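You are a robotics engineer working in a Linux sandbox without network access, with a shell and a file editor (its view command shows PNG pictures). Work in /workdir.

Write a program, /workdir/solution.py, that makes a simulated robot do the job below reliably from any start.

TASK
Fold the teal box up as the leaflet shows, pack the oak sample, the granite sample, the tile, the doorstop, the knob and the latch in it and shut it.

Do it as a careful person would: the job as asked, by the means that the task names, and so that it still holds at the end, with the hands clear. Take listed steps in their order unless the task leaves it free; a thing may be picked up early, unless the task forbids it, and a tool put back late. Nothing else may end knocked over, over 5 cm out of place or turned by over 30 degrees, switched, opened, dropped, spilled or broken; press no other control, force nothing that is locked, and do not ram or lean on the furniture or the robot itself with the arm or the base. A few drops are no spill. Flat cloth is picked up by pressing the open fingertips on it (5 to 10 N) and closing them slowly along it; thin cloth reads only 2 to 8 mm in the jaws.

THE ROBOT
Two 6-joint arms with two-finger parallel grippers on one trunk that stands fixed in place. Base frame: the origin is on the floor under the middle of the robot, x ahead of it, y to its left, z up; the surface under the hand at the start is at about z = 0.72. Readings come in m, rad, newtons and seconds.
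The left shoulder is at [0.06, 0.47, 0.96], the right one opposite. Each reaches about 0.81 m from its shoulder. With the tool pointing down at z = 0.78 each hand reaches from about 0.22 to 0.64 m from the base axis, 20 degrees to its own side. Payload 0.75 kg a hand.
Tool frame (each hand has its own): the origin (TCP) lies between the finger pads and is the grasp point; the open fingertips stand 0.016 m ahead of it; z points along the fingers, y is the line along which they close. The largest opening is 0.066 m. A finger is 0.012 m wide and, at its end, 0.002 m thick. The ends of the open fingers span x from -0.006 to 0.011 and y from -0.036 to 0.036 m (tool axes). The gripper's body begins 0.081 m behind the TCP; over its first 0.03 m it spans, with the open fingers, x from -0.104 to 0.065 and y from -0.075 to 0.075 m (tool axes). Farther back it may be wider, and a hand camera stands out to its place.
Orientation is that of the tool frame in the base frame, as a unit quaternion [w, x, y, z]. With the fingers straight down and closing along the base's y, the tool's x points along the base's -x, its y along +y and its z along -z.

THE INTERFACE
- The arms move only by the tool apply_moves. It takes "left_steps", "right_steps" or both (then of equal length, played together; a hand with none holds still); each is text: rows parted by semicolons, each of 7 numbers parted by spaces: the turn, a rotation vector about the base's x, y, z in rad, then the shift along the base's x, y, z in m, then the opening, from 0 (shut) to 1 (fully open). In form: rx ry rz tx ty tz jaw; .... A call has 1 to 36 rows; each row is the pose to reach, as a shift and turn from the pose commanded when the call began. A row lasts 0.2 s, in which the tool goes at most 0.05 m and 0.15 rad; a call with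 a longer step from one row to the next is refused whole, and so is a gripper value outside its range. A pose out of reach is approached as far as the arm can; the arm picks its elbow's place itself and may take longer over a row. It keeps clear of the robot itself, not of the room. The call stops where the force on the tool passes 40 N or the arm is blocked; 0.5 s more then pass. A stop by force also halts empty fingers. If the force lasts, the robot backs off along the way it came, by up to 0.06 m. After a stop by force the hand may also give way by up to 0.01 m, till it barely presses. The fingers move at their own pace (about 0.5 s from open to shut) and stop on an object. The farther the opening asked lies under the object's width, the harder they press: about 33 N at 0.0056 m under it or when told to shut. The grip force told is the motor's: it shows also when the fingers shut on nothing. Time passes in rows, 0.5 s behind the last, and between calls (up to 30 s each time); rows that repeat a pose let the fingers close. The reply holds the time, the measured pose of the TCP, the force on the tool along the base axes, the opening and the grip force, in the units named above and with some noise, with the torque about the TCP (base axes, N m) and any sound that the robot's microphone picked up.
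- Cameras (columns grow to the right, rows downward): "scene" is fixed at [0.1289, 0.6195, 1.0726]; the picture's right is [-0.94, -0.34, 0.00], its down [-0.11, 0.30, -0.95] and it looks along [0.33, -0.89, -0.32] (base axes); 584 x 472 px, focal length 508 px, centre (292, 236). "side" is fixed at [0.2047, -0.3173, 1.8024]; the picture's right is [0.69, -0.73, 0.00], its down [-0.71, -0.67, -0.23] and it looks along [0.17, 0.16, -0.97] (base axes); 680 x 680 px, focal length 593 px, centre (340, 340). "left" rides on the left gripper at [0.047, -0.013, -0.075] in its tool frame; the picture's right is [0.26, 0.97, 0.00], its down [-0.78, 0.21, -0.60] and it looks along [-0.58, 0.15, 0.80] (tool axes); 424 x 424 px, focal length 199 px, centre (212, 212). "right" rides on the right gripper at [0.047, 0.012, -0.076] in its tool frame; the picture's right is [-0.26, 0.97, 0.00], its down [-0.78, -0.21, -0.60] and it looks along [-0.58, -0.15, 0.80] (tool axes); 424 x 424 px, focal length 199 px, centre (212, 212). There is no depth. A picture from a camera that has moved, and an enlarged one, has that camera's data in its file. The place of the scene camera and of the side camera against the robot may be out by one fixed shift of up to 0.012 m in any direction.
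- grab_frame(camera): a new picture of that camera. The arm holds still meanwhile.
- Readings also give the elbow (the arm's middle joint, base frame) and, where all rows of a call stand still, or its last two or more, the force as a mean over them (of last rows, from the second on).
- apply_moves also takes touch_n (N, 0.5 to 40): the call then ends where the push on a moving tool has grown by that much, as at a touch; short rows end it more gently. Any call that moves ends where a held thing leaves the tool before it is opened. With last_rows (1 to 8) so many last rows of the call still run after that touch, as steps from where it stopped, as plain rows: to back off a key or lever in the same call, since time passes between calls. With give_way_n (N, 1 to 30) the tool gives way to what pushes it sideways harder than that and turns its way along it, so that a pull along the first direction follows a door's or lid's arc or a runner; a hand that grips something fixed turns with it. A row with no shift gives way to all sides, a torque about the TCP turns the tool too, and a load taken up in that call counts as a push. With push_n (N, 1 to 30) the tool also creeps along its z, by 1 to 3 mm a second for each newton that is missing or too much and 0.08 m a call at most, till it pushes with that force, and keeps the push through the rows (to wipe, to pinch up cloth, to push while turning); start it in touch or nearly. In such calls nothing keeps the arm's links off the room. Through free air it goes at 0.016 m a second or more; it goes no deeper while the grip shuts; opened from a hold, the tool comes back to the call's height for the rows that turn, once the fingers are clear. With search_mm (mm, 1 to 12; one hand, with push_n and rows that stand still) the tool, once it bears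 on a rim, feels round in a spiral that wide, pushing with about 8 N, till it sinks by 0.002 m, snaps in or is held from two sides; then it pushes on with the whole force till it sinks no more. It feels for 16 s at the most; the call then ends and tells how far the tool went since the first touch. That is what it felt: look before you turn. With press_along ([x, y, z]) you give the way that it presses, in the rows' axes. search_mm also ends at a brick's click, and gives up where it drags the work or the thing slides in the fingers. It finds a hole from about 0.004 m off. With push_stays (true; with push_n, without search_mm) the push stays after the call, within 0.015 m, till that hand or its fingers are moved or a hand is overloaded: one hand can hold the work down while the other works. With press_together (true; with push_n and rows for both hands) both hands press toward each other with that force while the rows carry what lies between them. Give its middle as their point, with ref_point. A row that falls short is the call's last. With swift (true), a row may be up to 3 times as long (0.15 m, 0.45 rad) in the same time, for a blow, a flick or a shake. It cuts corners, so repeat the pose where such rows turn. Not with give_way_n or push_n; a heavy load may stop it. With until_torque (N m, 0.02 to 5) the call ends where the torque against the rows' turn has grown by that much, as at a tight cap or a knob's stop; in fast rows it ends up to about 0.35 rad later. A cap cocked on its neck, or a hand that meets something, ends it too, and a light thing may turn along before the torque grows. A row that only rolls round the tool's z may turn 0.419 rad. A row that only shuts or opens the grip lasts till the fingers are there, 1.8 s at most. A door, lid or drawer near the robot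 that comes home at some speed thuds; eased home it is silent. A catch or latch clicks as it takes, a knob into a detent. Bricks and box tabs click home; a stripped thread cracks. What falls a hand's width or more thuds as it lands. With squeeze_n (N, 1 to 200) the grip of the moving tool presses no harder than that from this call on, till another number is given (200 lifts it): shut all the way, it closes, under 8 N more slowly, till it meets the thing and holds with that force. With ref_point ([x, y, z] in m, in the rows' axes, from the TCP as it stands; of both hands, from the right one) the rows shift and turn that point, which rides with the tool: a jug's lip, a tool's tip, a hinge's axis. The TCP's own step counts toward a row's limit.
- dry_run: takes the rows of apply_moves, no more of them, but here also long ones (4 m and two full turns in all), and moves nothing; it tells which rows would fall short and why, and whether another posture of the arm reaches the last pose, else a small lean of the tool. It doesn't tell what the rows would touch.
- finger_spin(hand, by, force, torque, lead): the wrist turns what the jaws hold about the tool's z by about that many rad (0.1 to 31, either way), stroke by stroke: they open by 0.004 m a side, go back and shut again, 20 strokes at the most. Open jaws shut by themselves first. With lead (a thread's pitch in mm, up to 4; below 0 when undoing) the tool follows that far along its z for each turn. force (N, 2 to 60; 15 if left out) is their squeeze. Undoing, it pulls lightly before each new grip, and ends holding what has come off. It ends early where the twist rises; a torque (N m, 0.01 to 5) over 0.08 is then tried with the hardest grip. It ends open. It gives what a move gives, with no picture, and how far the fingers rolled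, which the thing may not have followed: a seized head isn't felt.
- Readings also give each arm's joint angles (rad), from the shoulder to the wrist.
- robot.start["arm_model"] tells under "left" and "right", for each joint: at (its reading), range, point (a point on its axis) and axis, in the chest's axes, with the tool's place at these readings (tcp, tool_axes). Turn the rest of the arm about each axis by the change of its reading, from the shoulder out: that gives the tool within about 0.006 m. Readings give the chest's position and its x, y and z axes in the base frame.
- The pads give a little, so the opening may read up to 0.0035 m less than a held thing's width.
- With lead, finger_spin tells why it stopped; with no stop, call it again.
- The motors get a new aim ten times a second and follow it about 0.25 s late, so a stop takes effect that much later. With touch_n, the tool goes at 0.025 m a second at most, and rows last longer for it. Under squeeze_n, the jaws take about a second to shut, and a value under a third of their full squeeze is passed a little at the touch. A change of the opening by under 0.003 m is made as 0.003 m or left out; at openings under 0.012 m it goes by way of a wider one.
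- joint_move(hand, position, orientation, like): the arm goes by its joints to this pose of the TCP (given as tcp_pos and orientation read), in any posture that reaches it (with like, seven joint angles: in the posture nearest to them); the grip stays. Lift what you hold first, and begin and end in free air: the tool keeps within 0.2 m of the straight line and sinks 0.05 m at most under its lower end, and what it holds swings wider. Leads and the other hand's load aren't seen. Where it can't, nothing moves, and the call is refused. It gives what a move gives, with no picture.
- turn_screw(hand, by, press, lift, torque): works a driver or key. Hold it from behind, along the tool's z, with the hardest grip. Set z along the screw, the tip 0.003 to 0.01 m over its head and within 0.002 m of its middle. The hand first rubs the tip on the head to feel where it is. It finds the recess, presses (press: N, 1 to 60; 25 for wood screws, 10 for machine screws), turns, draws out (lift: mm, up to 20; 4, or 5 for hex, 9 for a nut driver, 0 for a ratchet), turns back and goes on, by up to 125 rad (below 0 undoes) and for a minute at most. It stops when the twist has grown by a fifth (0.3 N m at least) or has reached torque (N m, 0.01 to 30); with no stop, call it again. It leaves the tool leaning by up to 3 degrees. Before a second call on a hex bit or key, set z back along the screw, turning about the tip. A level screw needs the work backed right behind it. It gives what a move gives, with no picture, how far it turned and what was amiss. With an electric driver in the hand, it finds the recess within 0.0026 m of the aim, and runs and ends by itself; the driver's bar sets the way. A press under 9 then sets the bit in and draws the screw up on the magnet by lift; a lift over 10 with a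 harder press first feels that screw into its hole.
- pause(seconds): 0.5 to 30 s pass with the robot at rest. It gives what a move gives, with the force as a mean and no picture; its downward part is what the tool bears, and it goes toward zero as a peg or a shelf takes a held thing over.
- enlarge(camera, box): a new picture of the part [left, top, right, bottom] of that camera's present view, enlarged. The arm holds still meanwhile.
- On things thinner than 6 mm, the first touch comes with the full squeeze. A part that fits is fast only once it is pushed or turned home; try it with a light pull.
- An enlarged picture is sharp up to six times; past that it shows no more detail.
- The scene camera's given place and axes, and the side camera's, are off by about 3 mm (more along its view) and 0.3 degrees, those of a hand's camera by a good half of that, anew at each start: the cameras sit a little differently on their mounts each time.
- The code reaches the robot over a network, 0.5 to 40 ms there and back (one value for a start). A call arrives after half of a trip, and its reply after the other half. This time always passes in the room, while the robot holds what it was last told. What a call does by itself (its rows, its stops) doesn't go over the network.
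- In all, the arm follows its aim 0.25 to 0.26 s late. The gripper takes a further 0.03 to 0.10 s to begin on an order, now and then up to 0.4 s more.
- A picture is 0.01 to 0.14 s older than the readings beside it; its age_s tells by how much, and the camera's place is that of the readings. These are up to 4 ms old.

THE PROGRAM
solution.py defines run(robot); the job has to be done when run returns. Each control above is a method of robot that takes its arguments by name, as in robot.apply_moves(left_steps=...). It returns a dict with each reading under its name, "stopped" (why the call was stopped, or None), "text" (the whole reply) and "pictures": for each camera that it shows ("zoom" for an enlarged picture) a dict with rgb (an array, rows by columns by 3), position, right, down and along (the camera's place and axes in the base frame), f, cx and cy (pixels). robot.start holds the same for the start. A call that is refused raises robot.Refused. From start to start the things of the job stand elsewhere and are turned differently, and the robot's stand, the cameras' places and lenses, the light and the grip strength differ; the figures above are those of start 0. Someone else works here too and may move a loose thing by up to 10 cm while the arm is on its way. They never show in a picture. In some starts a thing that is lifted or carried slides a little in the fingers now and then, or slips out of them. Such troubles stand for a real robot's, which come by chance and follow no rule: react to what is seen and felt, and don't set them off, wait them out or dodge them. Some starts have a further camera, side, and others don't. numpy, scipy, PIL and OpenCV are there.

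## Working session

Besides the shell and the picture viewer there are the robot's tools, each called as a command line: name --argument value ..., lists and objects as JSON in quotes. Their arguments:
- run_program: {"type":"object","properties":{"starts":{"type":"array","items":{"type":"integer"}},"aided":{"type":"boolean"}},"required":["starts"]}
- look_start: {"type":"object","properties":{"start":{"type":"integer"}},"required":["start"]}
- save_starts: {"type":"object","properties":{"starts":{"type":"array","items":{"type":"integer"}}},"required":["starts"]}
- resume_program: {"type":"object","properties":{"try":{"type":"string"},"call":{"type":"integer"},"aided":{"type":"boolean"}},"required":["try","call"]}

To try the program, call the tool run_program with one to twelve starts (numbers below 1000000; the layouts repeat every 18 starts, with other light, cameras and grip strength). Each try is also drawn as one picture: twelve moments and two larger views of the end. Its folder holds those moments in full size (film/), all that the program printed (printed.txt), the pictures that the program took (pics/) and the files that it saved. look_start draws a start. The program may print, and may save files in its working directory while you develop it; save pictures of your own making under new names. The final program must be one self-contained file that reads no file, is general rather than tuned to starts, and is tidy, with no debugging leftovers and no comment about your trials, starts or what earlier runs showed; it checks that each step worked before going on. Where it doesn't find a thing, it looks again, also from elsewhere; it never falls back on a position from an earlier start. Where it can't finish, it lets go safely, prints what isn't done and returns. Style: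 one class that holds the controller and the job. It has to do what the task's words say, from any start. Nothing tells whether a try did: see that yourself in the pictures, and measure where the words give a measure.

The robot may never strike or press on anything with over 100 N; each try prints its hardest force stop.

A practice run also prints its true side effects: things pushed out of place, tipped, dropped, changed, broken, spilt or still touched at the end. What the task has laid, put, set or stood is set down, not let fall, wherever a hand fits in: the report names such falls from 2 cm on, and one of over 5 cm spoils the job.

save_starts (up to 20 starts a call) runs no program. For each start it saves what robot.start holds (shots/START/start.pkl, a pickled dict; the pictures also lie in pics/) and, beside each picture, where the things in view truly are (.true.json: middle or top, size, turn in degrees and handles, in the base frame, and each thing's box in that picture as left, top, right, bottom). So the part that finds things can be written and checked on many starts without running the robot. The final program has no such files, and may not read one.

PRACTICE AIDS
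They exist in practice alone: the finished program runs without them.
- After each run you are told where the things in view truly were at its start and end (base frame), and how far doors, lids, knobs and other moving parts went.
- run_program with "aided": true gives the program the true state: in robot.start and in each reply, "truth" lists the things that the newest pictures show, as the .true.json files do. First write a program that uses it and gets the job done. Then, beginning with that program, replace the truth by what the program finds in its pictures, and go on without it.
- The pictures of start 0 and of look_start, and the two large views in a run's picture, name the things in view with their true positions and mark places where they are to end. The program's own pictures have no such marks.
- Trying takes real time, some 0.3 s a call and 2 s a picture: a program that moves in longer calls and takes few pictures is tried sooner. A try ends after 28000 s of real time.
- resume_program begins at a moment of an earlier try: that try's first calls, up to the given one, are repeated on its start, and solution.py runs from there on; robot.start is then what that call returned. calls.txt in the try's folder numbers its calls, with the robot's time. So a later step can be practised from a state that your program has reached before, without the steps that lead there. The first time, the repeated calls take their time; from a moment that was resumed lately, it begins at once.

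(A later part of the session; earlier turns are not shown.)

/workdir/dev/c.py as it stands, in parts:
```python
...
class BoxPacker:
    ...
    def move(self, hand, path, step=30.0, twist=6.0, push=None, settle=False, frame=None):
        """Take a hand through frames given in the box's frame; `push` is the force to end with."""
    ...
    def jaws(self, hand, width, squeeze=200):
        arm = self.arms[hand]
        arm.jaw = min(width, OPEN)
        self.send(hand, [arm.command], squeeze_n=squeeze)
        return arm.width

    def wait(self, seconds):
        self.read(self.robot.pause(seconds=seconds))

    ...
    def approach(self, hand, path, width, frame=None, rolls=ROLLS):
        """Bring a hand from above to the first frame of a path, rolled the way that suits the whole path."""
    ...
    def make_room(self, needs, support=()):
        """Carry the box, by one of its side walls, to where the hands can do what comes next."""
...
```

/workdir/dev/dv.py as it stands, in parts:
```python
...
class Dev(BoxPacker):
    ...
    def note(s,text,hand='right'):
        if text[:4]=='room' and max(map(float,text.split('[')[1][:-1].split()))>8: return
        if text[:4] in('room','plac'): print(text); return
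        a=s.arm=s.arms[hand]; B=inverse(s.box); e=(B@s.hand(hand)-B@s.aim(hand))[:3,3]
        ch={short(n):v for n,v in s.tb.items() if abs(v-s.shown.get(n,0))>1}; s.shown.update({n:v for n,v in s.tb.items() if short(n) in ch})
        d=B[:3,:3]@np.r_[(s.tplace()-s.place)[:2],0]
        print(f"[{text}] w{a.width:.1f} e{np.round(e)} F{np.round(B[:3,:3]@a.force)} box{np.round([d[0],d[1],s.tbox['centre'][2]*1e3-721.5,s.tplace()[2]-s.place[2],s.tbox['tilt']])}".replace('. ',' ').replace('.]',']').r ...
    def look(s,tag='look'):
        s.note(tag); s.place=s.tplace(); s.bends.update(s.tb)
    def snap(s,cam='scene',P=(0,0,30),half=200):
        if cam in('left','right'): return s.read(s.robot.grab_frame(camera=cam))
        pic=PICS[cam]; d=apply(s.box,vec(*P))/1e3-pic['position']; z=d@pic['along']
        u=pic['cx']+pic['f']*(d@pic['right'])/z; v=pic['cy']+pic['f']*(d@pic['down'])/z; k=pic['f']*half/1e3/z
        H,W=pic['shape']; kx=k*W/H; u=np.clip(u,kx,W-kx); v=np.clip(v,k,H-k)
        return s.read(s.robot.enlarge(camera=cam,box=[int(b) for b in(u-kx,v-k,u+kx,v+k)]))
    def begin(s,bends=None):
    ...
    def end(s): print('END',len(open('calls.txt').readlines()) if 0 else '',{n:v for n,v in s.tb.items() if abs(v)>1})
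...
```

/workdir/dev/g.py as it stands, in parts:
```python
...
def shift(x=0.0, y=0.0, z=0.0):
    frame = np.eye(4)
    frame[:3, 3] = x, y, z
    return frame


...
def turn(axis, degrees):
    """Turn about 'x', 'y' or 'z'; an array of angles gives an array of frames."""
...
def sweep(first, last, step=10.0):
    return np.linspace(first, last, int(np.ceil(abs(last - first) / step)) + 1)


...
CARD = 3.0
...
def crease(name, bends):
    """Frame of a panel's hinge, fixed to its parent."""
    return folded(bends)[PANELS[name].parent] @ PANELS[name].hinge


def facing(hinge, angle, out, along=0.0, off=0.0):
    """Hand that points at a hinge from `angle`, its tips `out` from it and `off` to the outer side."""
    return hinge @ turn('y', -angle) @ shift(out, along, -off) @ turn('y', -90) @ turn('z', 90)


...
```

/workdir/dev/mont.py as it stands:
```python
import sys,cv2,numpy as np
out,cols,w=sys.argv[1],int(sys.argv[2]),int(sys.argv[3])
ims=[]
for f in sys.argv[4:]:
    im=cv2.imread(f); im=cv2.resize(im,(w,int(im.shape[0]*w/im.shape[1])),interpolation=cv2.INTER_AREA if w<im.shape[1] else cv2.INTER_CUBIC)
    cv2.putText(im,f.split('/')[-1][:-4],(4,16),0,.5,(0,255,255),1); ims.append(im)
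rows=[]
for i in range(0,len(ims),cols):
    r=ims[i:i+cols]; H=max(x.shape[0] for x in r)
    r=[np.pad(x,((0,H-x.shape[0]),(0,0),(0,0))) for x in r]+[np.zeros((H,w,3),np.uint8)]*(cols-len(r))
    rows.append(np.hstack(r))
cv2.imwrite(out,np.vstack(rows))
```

View /workdir/runs/040_start6/film.png

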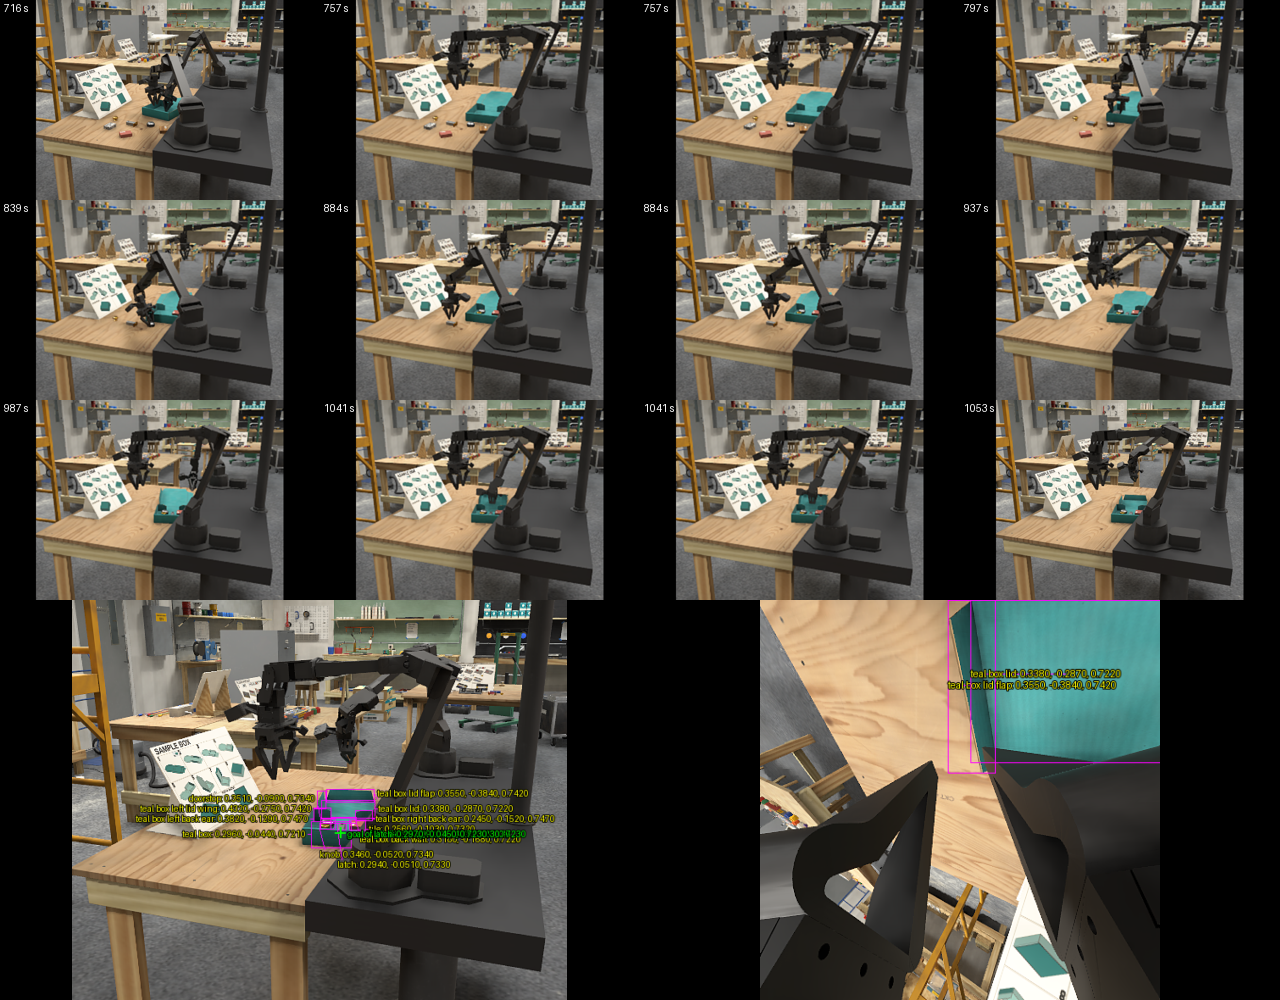

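```bash
cd /workdir; ls runs/040_start6/pics; ls start0/pics; ls -d */
```

```text
568_side.json
568_side.png
624_zoom.json
624_zoom.png
000_left.json
000_left.png
000_right.json
000_right.png
000_scene.json
000_scene.png
000_side.json
000_side.png
__pycache__/
dev/
pics/
runs/
shots/
start0/
v/
```

```bash
cd /workdir/dev; cat > e28.py <<'EOF'
class X(Dev):
    def on_lid(s,back,lid,at,angle,width=0):
        T=crease('lid',{'back':back})@turn('y',-lid)@shift(at,0,-CARD/2-2)
        return facing(shift(0,T[1,3],T[2,3])@turn('z',-90),angle,0,off=-width/2)
    def lift(s,top=50):
        path=[facing(crease('tuck',{'back':a}),85,20) for a in sweep(2,top)]
        s.approach('right',[path[0]@shift(z=-45)]+path,26); s.move('right',path[0],step=15,settle=True); s.jaws('right',0); s.note('grip')
        s.move('right',path[1:]); s.note('up'); s.move('right',facing(crease('tuck',{'back':30}),85,20)); s.jaws('right',26); s.move('right',facing(crease('tuck',{'back':30}),85,70)); s.look()
    def keys(s):
        return [(-3,0,215,50,0),(0,0,165,50,0),(25,0,165,50,0),(50,0,165,55,0),(70,0,165,60,0),(90,0,165,65,0),(90,20,165,65,0),(90,35,165,65,0),(90,50,165,65,0),(90,60,165,65,0),(90,68,160,68,0),(90,68,160,68,55),(90,70,160,110,55),(90,72,160,120,55),(90,72,160,120,42),(90,76,160,120,42),(90,80,160,115,42),(90,85,160,95,42),(90,90,160,85,42)]
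def run(robot):
    b=X(robot); b.begin({'front ear-': 89.6, 'side-': 88.7, 'back ear-': 90.0, 'front ear+': 89.6, 'side+': 88.7, 'back ear+': 89.9, 'front': 89.5, 'rim': 81.1, 'inner': 97.9, 'back': 1.8, 'tuck': 84.6, 'lid': -2.2, 'wing-': 83.3, 'wing+': 83.2})
    b.things={}
    keys=b.keys(); keys[0]=(8,0,215,50,0); keys[1]=(8,0,165,50,0)
    path=[b.on_lid(*k) for k in keys]
    b.make_room([('right',path)])
    b.lift()
    b.approach('right',path,0)
    for k,f in list(zip(keys,path))[1:]:
        b.arms['right'].jaw=k[4]
        ok=b.move('right',f,step=15,twist=5); b.note(str(k))
        if k[1] in(50,72,80): b.snap(P=(0,0,60),half=170)
        if not ok: break
    b.move('right',path[-1],push=6); b.note('press'); b.wait(10); b.note('held')
    b.move('right',shift(z=80)@path[-1],push=0); b.look(); b.wait(20); b.look(); b.snap(P=(0,0,60),half=170); b.snap('side'); b.end()
EOF
./mk g.py c.py j.py p.py dv.py e28.py
```

```text
(no output)
```

resume_program --try "040_start6" --call 565 --aided true

```text
start 6: the program ran to its end; ended at 1146 s after 55 calls; force stops 1, the hardest at 40 N; side effects: none; picture: runs/041_start6/film.png
truly, at the start (base frame, m): teal box middle [0.447, -0.156, 0.721], turned -170.0 degrees; oak sample middle [0.268, 0.173, 0.729], turned -67.0 degrees; teal box inside top [0.447, -0.158, 0.723], turned -170.0 degrees; granite sample middle [0.565, 0.218, 0.729], turned -100.0 degrees; tile middle [0.437, 0.289, 0.729], turned 39.0 degrees; doorstop middle [0.36, 0.123, 0.731], turned -65.0 degrees; knob middle [0.588, 0.107, 0.731], turned -72.0 degrees; latch middle [0.464, 0.148, 0.73], turned 172.0 degrees; teal box right front ear middle [0.306, -0.051, 0.721], turned to -0.0 degrees (shut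 90.0, open 0.0); teal box right side middle [0.327, -0.177, 0.721], turned to 0.0 degrees (shut 90.0, open 0.0); teal box front wall middle [0.425, -0.032, 0.721], turned to -0.0 degrees (shut 90.0, open 0.0); teal box wall top middle [0.421, -0.004, 0.721], turned to -0.0 degrees (shut 90.0, open 0.0); teal box inner wall middle [0.416, 0.023, 0.721], turned to 0.0 degrees (shut 90.0, open 0.0); teal box right back ear middle [0.349, -0.301, 0.721], turned to 0.0 degrees (shut 90.0, open 0.0); teal box back wall middle [0.468, -0.281, 0.721], turned to -0.0 degrees (shut 90.0, open 0.0); teal box left front ear middle [0.544, -0.01, 0.721], turned to -0.0 degrees (shut 90.0, open 0.0)
truly, at the end (base frame, m): teal box middle [0.326, -0.101, 0.721], turned -173.0 degrees; oak sample middle [0.27, -0.061, 0.732], turned -85.0 degrees; teal box inside top [0.326, -0.102, 0.723], turned -173.0 degrees; granite sample middle [0.369, -0.052, 0.732], turned 97.0 degrees; tile middle [0.283, -0.158, 0.732], turned 94.0 degrees; doorstop middle [0.378, -0.151, 0.734], turned 33.0 degrees; knob middle [0.376, -0.113, 0.734], turned -96.0 degrees; latch middle [0.323, -0.108, 0.733], turned 96.0 degrees; teal box wall top middle [0.315, -0.003, 0.771], turned to 81.6 degrees (shut 90.0, open 0.0); teal box inner wall middle [0.315, -0.007, 0.747], turned to 97.4 degrees (shut 90.0, open 0.0); teal box front wall middle [0.314, 0.0, 0.746], turned to 89.5 degrees (shut 90.0, open 0.0); teal box right front ear middle [0.247, -0.011, 0.747], turned to 89.7 degrees (shut 90.0, open 0.0); teal box left side middle [0.422, -0.09, 0.746], turned to 88.7 degrees (shut 90.0, open 0.0); teal box right side middle [0.23, -0.112, 0.746], turned to 88.7 degrees (shut 90.0, open 0.0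); teal box left back ear middle [0.407, -0.19, 0.747], turned to 89.9 degrees (shut 90.0, open 0.0); teal box right back ear middle [0.268, -0.206, 0.747], turned to 90.0 degrees (shut 90.0, open 0.0)
truly, parts that move: teal box right front ear turns from 90 (shut) to 0 (open) degrees: -0 at the start, -0 to 89.7 on the way, 89.7 at the end; teal box right side turns from 90 (shut) to 0 (open) degrees: 0 at the start, 0 to 88.9 on the way, 88.7 at the end; teal box front wall turns from 90 (shut) to 0 (open) degrees: -0 at the start, -0 to 90.5 on the way, 89.5 at the end; teal box wall top turns from 90 (shut) to 0 (open) degrees: -0 at the start, -0 to 81.6 on the way, 81.6 at the end; teal box inner wall turns from 90 (shut) to 0 (open) degrees: 0 at the start, 0 to 100 on the way, 97.4 at the end; teal box right back ear turns from 90 (shut) to 0 (open) degrees: 0 at the start, 0 to 90 on the way, 90 at the end; teal box back wall turns from 90 (shut) to 0 (open) degrees: -0 at the start, -0.2 to 69.6 on the way, 5.9 at the end; teal box left front ear turns from 90 (shut) to 0 (open) degrees: -0 at the start, -0 to -0 on the way, -0 at the end
place [ 330. -120.    8.] room 30 (here -28)
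[look] w19.7 e[0 0 2] F[ 0 0 -3] box[-3 3 -0 -1 0] {}
[grip] w1.9 e[-2 -1 -0] F[ 3 -2 -0] box[ 0 0 -0 0 0] {tuck 88.1}
[up] w1.9 e[ 1 1 -0] F[-2 -2 -1] box[ 1 2 -0 0 0] {back 42.7, tuck 85.9, lid 6.4}
[look] w25.9 e[-2 1 -0] F[ 0 -1 -3] box[ 0 3 -0 0 0] {back 1.9, tuck 84.6, lid -2.2}
[(8, 0, 165, 50, 0)] w0.0 e[ 1 -3 -1] F[ 4 -3 -3] box[ 1 13 -0 0 0] {tuck 124.4}
[(25, 0, 165, 50, 0)] w0.0 e[-2 2 -1] F[ 4 -0 -4] box[ 1 13 -0 0 0] {back 5.9, tuck 84.6, lid -1.1}
[(50, 0, 165, 55, 0)] w0.0 e[-1 0 -0] F[-0 -0 -3] box[ 1 13 -0 0 0] {}
[(70, 0, 165, 60, 0)] w0.0 e[ 1 -0 -0] F[ 0 0 -2] box[ 1 13 -0 0 0] {}
[(90, 0, 165, 65, 0)] w0.0 e[-1 1 -1] F[-4 -1 -0] box[ 1 13 -0 0 0] {}
[(90, 20, 165, 65, 0)] w0.0 e[ 0 2 -0] F[-3 -3 0] box[ 1 13 -0 0 0] {}
[(90, 35, 165, 65, 0)] w0.0 e[-1 1 0] F[-4 -3 -0] box[ 1 13 -0 0 0] {}
[(90, 50, 165, 65, 0)] w0.0 e[-1 1 1] F[-4 -3 1] box[ 1 13 -0 0 0] {}
[(90, 60, 165, 65, 0)] w0.0 e[-0 -0 0] F[-4 -3 1] box[ 1 13 -0 0 0] {}
[(90, 68, 160, 68, 0)] w0.0 e[-1 0 -1] F[-3 -3 2] box[ 1 13 -0 0 0] {}
[(90, 68, 160, 68, 55)] w54.8 e[-4 -1 -0] F[-3 -4 1] box[ 1 13 -0 0 0] {}
[(90, 70, 160, 110, 55)] w54.8 e[-3 -0 -1] F[-5 -7 1] box[ 1 13 -0 0 0] {}
[(90, 72, 160, 120, 55)] w54.8 e[-3 0 -0] F[-6 -8 0] box[ 1 13 -0 0 0] {}
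[(90, 72, 160, 120, 42)] w41.8 e[ 1 -0 1] F[ 8 12 -1] box[ 1 13 -0 0 0] {}
[(90, 76, 160, 120, 42)] w41.8 e[-2 2 -1] F[-5 -8 1] box[ 1 13 -0 0 0] {}
[(90, 80, 160, 115, 42)] w41.8 e[-3 1 -1] F[ 7 11 -2] box[ 1 13 -0 0 0] {}
[(90, 85, 160, 95, 42)] w41.8 e[-2 1 -0] F[ 5 7 -3] box[ 1 13 -0 0 0] {}
[(90, 90, 160, 85, 42)] w41.8 e[-0 0 -1] F[ 4 6 -3] box[ 1 13 -0 0 0] {}
[press] w41.8 e[-4 -2 -4] F[ 1 3 -1] box[ 1 13 -0 0 0] {}
[held] w41.8 e[-3 -2 -3] F[ 1 2 -1] box[ 1 13 -0 0 0] {}
[look] w41.8 e[-1 -1 -3] F[-0 -0 -3] box[ 1 13 -0 0 0] {}
[look] w41.8 e[2 0 3] F[ 2 1 -2] box[ 0 0 -0 0 0] {}
END  {'front ear-': 89.7, 'side-': 88.7, 'back ear-': 90.0, 'front ear+': 89.6, 'side+': 88.7, 'back ear+': 89.9, 'front': 89.5, 'rim': 81.6, 'inner': 97.4, 'back': 5.9, 'tuck': 84.6, 'lid': -1.1, 'wing-': 83.2, 'wing+': 83.2}
```

```bash
cd /workdir; dev/last 220; ls runs/041*/pics
```

```text
place [ 330. -120.    8.] room 30 (here -28)
[look] w19.7 e[0 0 2] F[ 0 0 -3] box[-3 3 -0 -1 0] {}
[grip] w1.9 e[-2 -1 -0] F[ 3 -2 -0] box[ 0 0 -0 0 0] {tuck 88.1}
[up] w1.9 e[ 1 1 -0] F[-2 -2 -1] box[ 1 2 -0 0 0] {back 42.7, tuck 85.9, lid 6.4}
[look] w25.9 e[-2 1 -0] F[ 0 -1 -3] box[ 0 3 -0 0 0] {back 1.9, tuck 84.6, lid -2.2}
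[(8, 0, 165, 50, 0)] w0.0 e[ 1 -3 -1] F[ 4 -3 -3] box[ 1 13 -0 0 0] {tuck 124.4}
[(25, 0, 165, 50, 0)] w0.0 e[-2 2 -1] F[ 4 -0 -4] box[ 1 13 -0 0 0] {back 5.9, tuck 84.6, lid -1.1}
[(50, 0, 165, 55, 0)] w0.0 e[-1 0 -0] F[-0 -0 -3] box[ 1 13 -0 0 0] {}
[(70, 0, 165, 60, 0)] w0.0 e[ 1 -0 -0] F[ 0 0 -2] box[ 1 13 -0 0 0] {}
[(90, 0, 165, 65, 0)] w0.0 e[-1 1 -1] F[-4 -1 -0] box[ 1 13 -0 0 0] {}
[(90, 20, 165, 65, 0)] w0.0 e[ 0 2 -0] F[-3 -3 0] box[ 1 13 -0 0 0] {}
[(90, 35, 165, 65, 0)] w0.0 e[-1 1 0] F[-4 -3 -0] box[ 1 13 -0 0 0] {}
[(90, 50, 165, 65, 0)] w0.0 e[-1 1 1] F[-4 -3 1] box[ 1 13 -0 0 0] {}
[(90, 60, 165, 65, 0)] w0.0 e[-0 -0 0] F[-4 -3 1] box[ 1 13 -0 0 0] {}
[(90, 68, 160, 68, 0)] w0.0 e[-1 0 -1] F[-3 -3 2] box[ 1 13 -0 0 0] {}
[(90, 68, 160, 68, 55)] w54.8 e[-4 -1 -0] F[-3 -4 1] box[ 1 13 -0 0 0] {}
[(90, 70, 160, 110, 55)] w54.8 e[-3 -0 -1] F[-5 -7 1] box[ 1 13 -0 0 0] {}
[(90, 72, 160, 120, 55)] w54.8 e[-3 0 -0] F[-6 -8 0] box[ 1 13 -0 0 0] {}
[(90, 72, 160, 120, 42)] w41.8 e[ 1 -0 1] F[ 8 12 -1] box[ 1 13 -0 0 0] {}
[(90, 76, 160, 120, 42)] w41.8 e[-2 2 -1] F[-5 -8 1] box[ 1 13 -0 0 0] {}
[(90, 80, 160, 115, 42)] w41.8 e[-3 1 -1] F[ 7 11 -2] box[ 1 13 -0 0 0] {}
[(90, 85, 160, 95, 42)] w41.8 e[-2 1 -0] F[ 5 7 -3] box[ 1 13 -0 0 0] {}
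[(90, 90, 160, 85, 42)] w41.8 e[-0 0 -1] F[ 4 6 -3] box[ 1 13 -0 0 0] {}
[press] w41.8 e[-4 -2 -4] F[ 1 3 -1] box[ 1 13 -0 0 0] {}
[held] w41.8 e[-3 -2 -3] F[ 1 2 -1] box[ 1 13 -0 0 0] {}
[look] w41.8 e[-1 -1 -3] F[-0 -0 -3] box[ 1 13 -0 0 0] {}
[look] w41.8 e[2 0 3] F[ 2 1 -2] box[ 0 0 -0 0 0] {}
END  {'front ear-': 89.7, 'side-': 88.7, 'back ear-': 90.0, 'front ear+': 89.6, 'side+': 88.7, 'back ear+': 89.9, 'front': 89.5, 'rim': 81.6, 'inner': 97.4, 'back': 5.9, 'tuck': 84.6, 'lid': -1.1, 'wing-': 83.2, 'wing+':
625_zoom.json
625_zoom.png
662_zoom.json
662_zoom.png
668_zoom.json
668_zoom.png
670_zoom.json
670_zoom.png
673_zoom.json
673_zoom.png
680_zoom.json
680_zoom.png
681_zoom.json
681_zoom.png
```

```bash
cd /workdir/dev
cat > e28.py <<'EOF'
class X(Dev):
    def on_lid(s,back,lid,at,angle,width=0):
        T=crease('lid',{'back':back})@turn('y',-lid)@shift(at,0,-CARD/2-2)
        return facing(shift(0,T[1,3],T[2,3])@turn('z',-90),angle,0,off=-width/2)
    def tuck_path(s):
        p=facing(crease('tuck',s.bends),15,20); h=crease('tuck',{'back':24})
        return [p@shift(z=-45),p]+[facing(h,a,20) for a in sweep(15,126)]
    def bend(s,name,path,back):
        s.approach('right',path,36); s.move('right',path[1],step=15,settle=True); s.jaws('right',0); s.note('grip')
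        s.move('right',path[2:],twist=7); s.note('over'); s.wait(20)
        s.move('right',back,twist=7); s.jaws('right',26); s.move('right',back[-1]@shift(z=-45)); s.look()
    def keys(s):
        return [(8,0,215,50,0),(8,0,165,50,0),(25,0,165,50,0),(50,0,165,55,0),(70,0,165,60,0),(90,0,165,65,0),(90,20,165,65,0),(90,35,165,65,0),(90,50,165,65,0),(90,60,165,65,0),(90,66,165,66,0),(90,66,160,66,60),(90,68,160,110,60),(90,70,160,120,60),(90,70,160,120,42),(90,76,160,120,42),(90,80,160,115,42),(90,85,160,95,42),(90,90,160,85,42)]
def run(robot):
    b=X(robot); b.begin({'front ear-': 89.6, 'side-': 88.7, 'back ear-': 90.0, 'front ear+': 89.6, 'side+': 88.7, 'back ear+': 89.9, 'front': 89.5, 'rim': 81.1, 'inner': 97.9, 'back': 21.4, 'tuck': -9.1, 'lid': -3.8, 'wing-': 83.3, 'wing+': 83.2})
    b.things={}
    keys=b.keys()
    path=[b.on_lid(*k) for k in keys]
    b.make_room([('right',path),('right',b.tuck_path())])
    b.bend('tuck',b.tuck_path(),[facing(crease('tuck',{'back':24}),a,20) for a in sweep(120,75)])
    b.approach('right',path,0)
    for k,f in list(zip(keys,path))[1:]:
        b.arms['right'].jaw=k[4]
        ok=b.move('right',f,step=15,twist=5); b.note(str(k))
        if k[1] in(50,70,80): b.snap(P=(0,0,60),half=170)
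        if not ok: break
    b.move('right',path[-1],push=6); b.note('press'); b.wait(10); b.note('held')
    b.move('right',shift(z=80)@path[-1],push=0); b.look(); b.wait(20); b.look(); b.snap(P=(0,0,60),half=170); b.snap('side'); b.end()
EOF
./mk g.py c.py j.py p.py dv.py e28.py
```

```text
(no output)
```

resume_program --try "040_start6" --call 550 --aided true

```text
start 6: the program ran to its end; ended at 1144 s after 54 calls; force stops 0; side effects: none; picture: runs/042_start6/film.png
truly, at the start (base frame, m): teal box middle [0.447, -0.156, 0.721], turned -170.0 degrees; oak sample middle [0.268, 0.173, 0.729], turned -67.0 degrees; teal box inside top [0.447, -0.158, 0.723], turned -170.0 degrees; granite sample middle [0.565, 0.218, 0.729], turned -100.0 degrees; tile middle [0.437, 0.289, 0.729], turned 39.0 degrees; doorstop middle [0.36, 0.123, 0.731], turned -65.0 degrees; knob middle [0.588, 0.107, 0.731], turned -72.0 degrees; latch middle [0.464, 0.148, 0.73], turned 172.0 degrees; teal box right front ear middle [0.306, -0.051, 0.721], turned to -0.0 degrees (shut 90.0, open 0.0); teal box right side middle [0.327, -0.177, 0.721], turned to 0.0 degrees (shut 90.0, open 0.0); teal box front wall middle [0.425, -0.032, 0.721], turned to -0.0 degrees (shut 90.0, open 0.0); teal box wall top middle [0.421, -0.004, 0.721], turned to -0.0 degrees (shut 90.0, open 0.0); teal box inner wall middle [0.416, 0.023, 0.721], turned to 0.0 degrees (shut 90.0, open 0.0); teal box right back ear middle [0.349, -0.301, 0.721], turned to 0.0 degrees (shut 90.0, open 0.0); teal box back wall middle [0.468, -0.281, 0.721], turned to -0.0 degrees (shut 90.0, open 0.0); teal box left front ear middle [0.544, -0.01, 0.721], turned to -0.0 degrees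 (shut 90.0, open 0.0)
truly, at the end (base frame, m): teal box middle [0.317, -0.114, 0.721], turned 178.0 degrees; oak sample middle [0.261, -0.072, 0.732], turned -90.0 degrees; teal box inside top [0.317, -0.116, 0.723], turned 178.0 degrees; granite sample middle [0.365, -0.075, 0.732], turned 89.0 degrees; tile middle [0.267, -0.167, 0.732], turned 87.0 degrees; doorstop middle [0.362, -0.173, 0.734], turned 22.0 degrees; knob middle [0.364, -0.137, 0.734], turned -104.0 degrees; latch middle [0.311, -0.124, 0.733], turned 89.0 degrees; teal box lid flap middle [0.32, -0.037, 0.857], turned to 60.2 degrees (shut 90.0, open 0.0); teal box wall top middle [0.321, -0.015, 0.771], turned to 81.2 degrees (shut 90.0, open 0.0); teal box lid middle [0.316, -0.137, 0.819], turned to 66.2 degrees (shut 90.0, open 0.0); teal box inner wall middle [0.321, -0.019, 0.747], turned to 97.9 degrees (shut 90.0, open 0.0); teal box front wall middle [0.321, -0.012, 0.746], turned to 89.5 degrees (shut 90.0, open 0.0); teal box left lid wing middle [0.41, -0.128, 0.804], turned to 86.9 degrees (shut 90.0, open 0.0); teal box right lid wing middle [0.224, -0.121, 0.804], turned to 86.9 degrees (shut 90.0, open 0.0); teal box right front ear middle [0.253, -0.013, 0.747], turned to 89.6 degrees (shut 90.0, open 0.0)
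truly, parts that move: teal box right front ear turns from 90 (shut) to 0 (open) degrees: -0 at the start, -0 to 89.6 on the way, 89.6 at the end; teal box right side turns from 90 (shut) to 0 (open) degrees: 0 at the start, 0 to 89 on the way, 89 at the end; teal box front wall turns from 90 (shut) to 0 (open) degrees: -0 at the start, -0 to 90.5 on the way, 89.5 at the end; teal box wall top turns from 90 (shut) to 0 (open) degrees: -0 at the start, -0 to 81.2 on the way, 81.2 at the end; teal box inner wall turns from 90 (shut) to 0 (open) degrees: 0 at the start, 0 to 100 on the way, 97.9 at the end; teal box right back ear turns from 90 (shut) to 0 (open) degrees: 0 at the start, 0 to 90 on the way, 90 at the end; teal box back wall turns from 90 (shut) to 0 (open) degrees: -0 at the start, -0.2 to 90.5 on the way, 90.5 at the end; teal box left front ear turns from 90 (shut) to 0 (open) degrees: -0 at the start, -0 to -0 on the way, -0 at the end
place [ 320. -120.    0.] room 28 (here -28)
[look] w19.7 e[ 0 -0 2] F[ 0 -0 -4] box[-3 4 -0 -2 0] {}
[grip] w1.9 e[-0 1 -1] F[ 1 -2 1] box[-0 1 -0 0 0] {back 19.7, tuck 14.0, lid -1.3}
[over] w1.9 e[-0 -0 0] F[-3 -4 2] box[-0 1 -0 0 0] {back 23.2, tuck 124.5, lid 1.5}
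[look] w25.9 e[-2 2 -2] F[ 1 0 -3] box[-0 2 -0 0 0] {back 21.4, tuck 74.3, lid -1.0}
[(8, 0, 165, 50, 0)] w0.0 e[1 1 0] F[ 1 -1 2] box[ 0 0 -0 0 0] {}
[(25, 0, 165, 50, 0)] w0.0 e[-1 1 -0] F[ 4 -1 -4] box[ 0 0 -0 0 0] {back 32.2, lid 0.6}
[(50, 0, 165, 55, 0)] w0.0 e[-3 0 -4] F[-1 -1 -4] box[ 0 0 -0 0 0] {back 49.8, lid 4.6}
[(70, 0, 165, 60, 0)] w0.0 e[-4 1 -3] F[-0 -1 -3] box[ 0 0 -0 0 0] {back 65.1, lid 8.1}
[(90, 0, 165, 65, 0)] w0.0 e[-4 0 -1] F[-4 -3 -1] box[ 0 0 -0 0 0] {back 82.4, lid 9.6}
[(90, 20, 165, 65, 0)] w0.0 e[-4 -0 -3] F[-3 -4 1] box[ 0 0 -0 0 0] {back 90.5, lid 19.1}
[(90, 35, 165, 65, 0)] w0.0 e[-4 -2 -2] F[-2 -5 1] box[ 0 0 -0 0 0] {lid 33.8}
[(90, 50, 165, 65, 0)] w0.0 e[-4 -1 -2] F[-3 -4 2] box[ 0 0 -0 0 0] {lid 48.8, wing+ 85.5}
[(90, 60, 165, 65, 0)] w0.0 e[-4 -2 -2] F[-3 -4 1] box[ 0 0 -0 0 0] {lid 58.8, wing+ 86.6}
[(90, 66, 165, 66, 0)] w0.0 e[-3 -1 -1] F[-3 -4 2] box[ 0 0 -0 0 0] {lid 64.9}
[(90, 66, 160, 66, 60)] w59.7 e[-4 -1 -2] F[-3 -5 1] box[ 0 0 -0 0 0] {}
[(90, 68, 160, 110, 60)] w59.7 e[-4 1 -1] F[-3 -7 1] box[ 0 0 -0 0 0] {tuck 76.4, lid 66.9}
[(90, 70, 160, 120, 60)] w59.7 e[-4 2 -1] F[ -4 -10  1] box[ 0 0 -0 0 0] {tuck 74.5, lid 68.8}
[STOP stopped in row 1 (right hand): the held thing left the tool; the commanded pose is now the measured ] w41.8 e[-3 5 6] F[0 3 0] box[ 0 0 -0 0 0] {tuck 94.5, lid 66.9}
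[(90, 70, 160, 120, 42)] w41.8 e[0 0 0] F[0 3 0] box[ 0 0 -0 0 0] {}
[press] w41.8 e[-4 2 9] F[3 5 1] box[ 0 0 -0 0 0] {tuck 47.2, lid 85.5, wing- 87.6}
[held] w41.6 e[-4 2 9] F[1 4 0] box[ 0 0 -0 0 0] {tuck 48.3}
[look] w41.6 e[-0 4 8] F[-0 -0 -3] box[ 0 0 -0 0 0] {tuck 60.1, lid 68.2}
[look] w41.6 e[ 1 6 15] F[ 2 2 -2] box[ 0 0 -0 0 0] {lid 66.2}
END  {'front ear-': 89.6, 'side-': 89.0, 'back ear-': 90.0, 'front ear+': 89.6, 'side+': 89.0, 'back ear+': 90.0, 'front': 89.5, 'rim': 81.2, 'inner': 97.9, 'back': 90.5, 'tuck': 60.2, 'lid': 66.2, 'wing-': 86.9, 'wing+': 86.9}
```

```bash
cd /workdir/dev; tail -1 ../runs/042_start6/calls.txt; cat > e29.py <<'EOF'
class X(Dev):
    def fork(s,lid,at,lean,width,off=0):
        T=crease('lid',{'back':90})@turn('y',-lid)@shift(at,0,-CARD/2-off)
        return facing(shift(0,T[1,3],T[2,3])@turn('z',-90),lid+lean,0,off=-width/2)
def run(robot):
    b=X(robot); b.begin({'front ear-': 89.6, 'side-': 88.7, 'back ear-': 90.0, 'front ear+': 89.6, 'side+': 88.7, 'back ear+': 89.9, 'front': 89.5, 'rim': 81.1, 'inner': 97.9, 'back': 90.5, 'tuck': 60.2, 'lid': 66.2, 'wing-': 86.9, 'wing+': 86.9})
    b.things={}
    keys=[(66,182,35,45,40),(67,182,35,45,1),(69,149,35,45,1),(75,149,35,45,1),(81,149,35,45,1),(82,152,20,45,1),(86,160,0,45,1),(90,165,-5,45,1)]
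    path=[b.fork(*k) for k in keys]
    b.approach('right',path,45)
    for k,f in list(zip(keys,path))[1:]:
        ok=b.move('right',f,step=10,twist=4,settle=k==keys[1]); b.note(str(k))
        if k[0] in(81,): b.snap(P=(0,50,60),half=120)
        if not ok: break
    b.move('right',path[-1],push=6); b.note('press'); b.wait(10); b.note('held')
    b.move('right',shift(z=80)@path[-1],push=0); b.look(); b.wait(20); b.look(); b.snap(P=(0,0,60),half=170); b.snap('side'); b.end()
EOF
./mk g.py c.py j.py p.py dv.py e29.py
```

```text
604 1143.7 s enlarge
```

resume_program --try "042_start6" --call 604 --aided true

```text
start 6: the program ran to its end; ended at 1193 s after 23 calls; force stops 0; side effects: none; picture: runs/043_start6/film.png
truly, at the start (base frame, m): teal box middle [0.447, -0.156, 0.721], turned -170.0 degrees; oak sample middle [0.268, 0.173, 0.729], turned -67.0 degrees; teal box inside top [0.447, -0.158, 0.723], turned -170.0 degrees; granite sample middle [0.565, 0.218, 0.729], turned -100.0 degrees; tile middle [0.437, 0.289, 0.729], turned 39.0 degrees; doorstop middle [0.36, 0.123, 0.731], turned -65.0 degrees; knob middle [0.588, 0.107, 0.731], turned -72.0 degrees; latch middle [0.464, 0.148, 0.73], turned 172.0 degrees; teal box right front ear middle [0.306, -0.051, 0.721], turned to -0.0 degrees (shut 90.0, open 0.0); teal box right side middle [0.327, -0.177, 0.721], turned to 0.0 degrees (shut 90.0, open 0.0); teal box front wall middle [0.425, -0.032, 0.721], turned to -0.0 degrees (shut 90.0, open 0.0); teal box wall top middle [0.421, -0.004, 0.721], turned to -0.0 degrees (shut 90.0, open 0.0); teal box inner wall middle [0.416, 0.023, 0.721], turned to 0.0 degrees (shut 90.0, open 0.0); teal box right back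 ear middle [0.349, -0.301, 0.721], turned to 0.0 degrees (shut 90.0, open 0.0); teal box back wall middle [0.468, -0.281, 0.721], turned to -0.0 degrees (shut 90.0, open 0.0); teal box left front ear middle [0.544, -0.01, 0.721], turned to -0.0 degrees (shut 90.0, open 0.0)
truly, at the end (base frame, m): teal box middle [0.316, -0.116, 0.721], turned 178.0 degrees; oak sample middle [0.26, -0.074, 0.732], turned -90.0 degrees; teal box inside top [0.316, -0.118, 0.723], turned 178.0 degrees; granite sample middle [0.364, -0.076, 0.732], turned 90.0 degrees; tile middle [0.266, -0.17, 0.732], turned 87.0 degrees; doorstop middle [0.362, -0.175, 0.734], turned 22.0 degrees; knob middle [0.364, -0.138, 0.734], turned -104.0 degrees; latch middle [0.31, -0.126, 0.733], turned 89.0 degrees; teal box wall top middle [0.319, -0.018, 0.771], turned to 81.2 degrees (shut 90.0, open 0.0); teal box inner wall middle [0.319, -0.021, 0.747], turned to 97.9 degrees (shut 90.0, open 0.0); teal box front wall middle [0.319, -0.014, 0.746], turned to 89.5 degrees (shut 90.0, open 0.0); teal box lid flap middle [0.319, -0.025, 0.745], turned to 87.0 degrees (shut 90.0, open 0.0); teal box lid middle [0.316, -0.122, 0.768], turned to 93.0 degrees (shut 90.0, open 0.0); teal box left lid wing middle [0.409, -0.122, 0.748], turned to 87.8 degrees (shut 90.0, open 0.0); teal box left side middle [0.413, -0.119, 0.746], turned to 89.4 degrees (shut 90.0, open 0.0); teal box right lid wing middle [0.223, -0.116, 0.748], turned to 87.8 degrees (shut 90.0, open 0.0)
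truly, parts that move: teal box right front ear turns from 90 (shut) to 0 (open) degrees: -0 at the start, -0 to 89.9 on the way, 89.6 at the end; teal box right side turns from 90 (shut) to 0 (open) degrees: 0 at the start, 0 to 88.7 on the way, 88.7 at the end; teal box front wall turns from 90 (shut) to 0 (open) degrees: -0 at the start, -0 to 89.5 on the way, 89.5 at the end; teal box wall top turns from 90 (shut) to 0 (open) degrees: -0 at the start, -0 to 81.2 on the way, 81.2 at the end; teal box inner wall turns from 90 (shut) to 0 (open) degrees: 0 at the start, 0 to 97.9 on the way, 97.9 at the end; teal box right back ear turns from 90 (shut) to 0 (open) degrees: 0 at the start, 0 to 90 on the way, 90 at the end; teal box back wall turns from 90 (shut) to 0 (open) degrees: -0 at the start, -0 to 90.5 on the way, 90.5 at the end; teal box left front ear turns from 90 (shut) to 0 (open) degrees: -0 at the start, -0 to -0 on the way, -0 at the end
[(67, 182, 35, 45, 1)] w44.8 e[-0 0 3] F[ 6 9 -0] box[ 0 0 -0 0 0] {lid 71.3}
[(69, 149, 35, 45, 1)] w44.8 e[-2 4 4] F[ 6 10 -1] box[ 0 0 -0 0 0] {tuck 91.2, lid 72.9}
[(75, 149, 35, 45, 1)] w44.8 e[-2 2 -1] F[-3 -6 2] box[ 0 -1 -0 0 0] {tuck 94.3, lid 79.1}
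[(81, 149, 35, 45, 1)] w44.8 e[-2 2 -1] F[-3 -6 2] box[ 0 -1 -0 0 0] {tuck 96.0, lid 84.4}
[(82, 152, 20, 45, 1)] w44.8 e[-1 0 1] F[ 5 8 -2] box[-1 -2 -0 0 0] {tuck 90.7}
[(86, 160, 0, 45, 1)] w44.8 e[1 1 2] F[ 4 5 -1] box[-1 -2 -0 0 0] {lid 87.1}
[(90, 165, -5, 45, 1)] w44.8 e[ 1 -1 -2] F[-3 -5 4] box[-1 -2 -0 0 0] {tuck 88.3, lid 91.5}
[press] w44.6 e[ 0 -1 -5] F[ 1 -1 3] box[-1 -2 -0 0 0] {}
[held] w44.6 e[-0 -2 -7] F[ 0 -0 4] box[-1 -2 -0 0 0] {tuck 87.1, lid 92.9}
[look] w44.8 e[-0 2 2] F[-0 1 -2] box[-1 -2 -0 0 0] {}
[look] w44.8 e[0 4 9] F[ 2 2 -2] box[ 0 0 -0 0 0] {}
END  {'front ear-': 89.6, 'side-': 88.7, 'back ear-': 90.0, 'front ear+': 89.6, 'side+': 89.4, 'back ear+': 89.9, 'front': 89.5, 'rim': 81.2, 'inner': 97.9, 'back': 90.5, 'tuck': 87.0, 'lid': 93.0, 'wing-': 87.6, 'wing+': 87.8}
```

```bash
cd /workdir; python3 dev/mont.py v/a.png 3 480 runs/043_start6/pics/*.png
```

```text
(no output)
```

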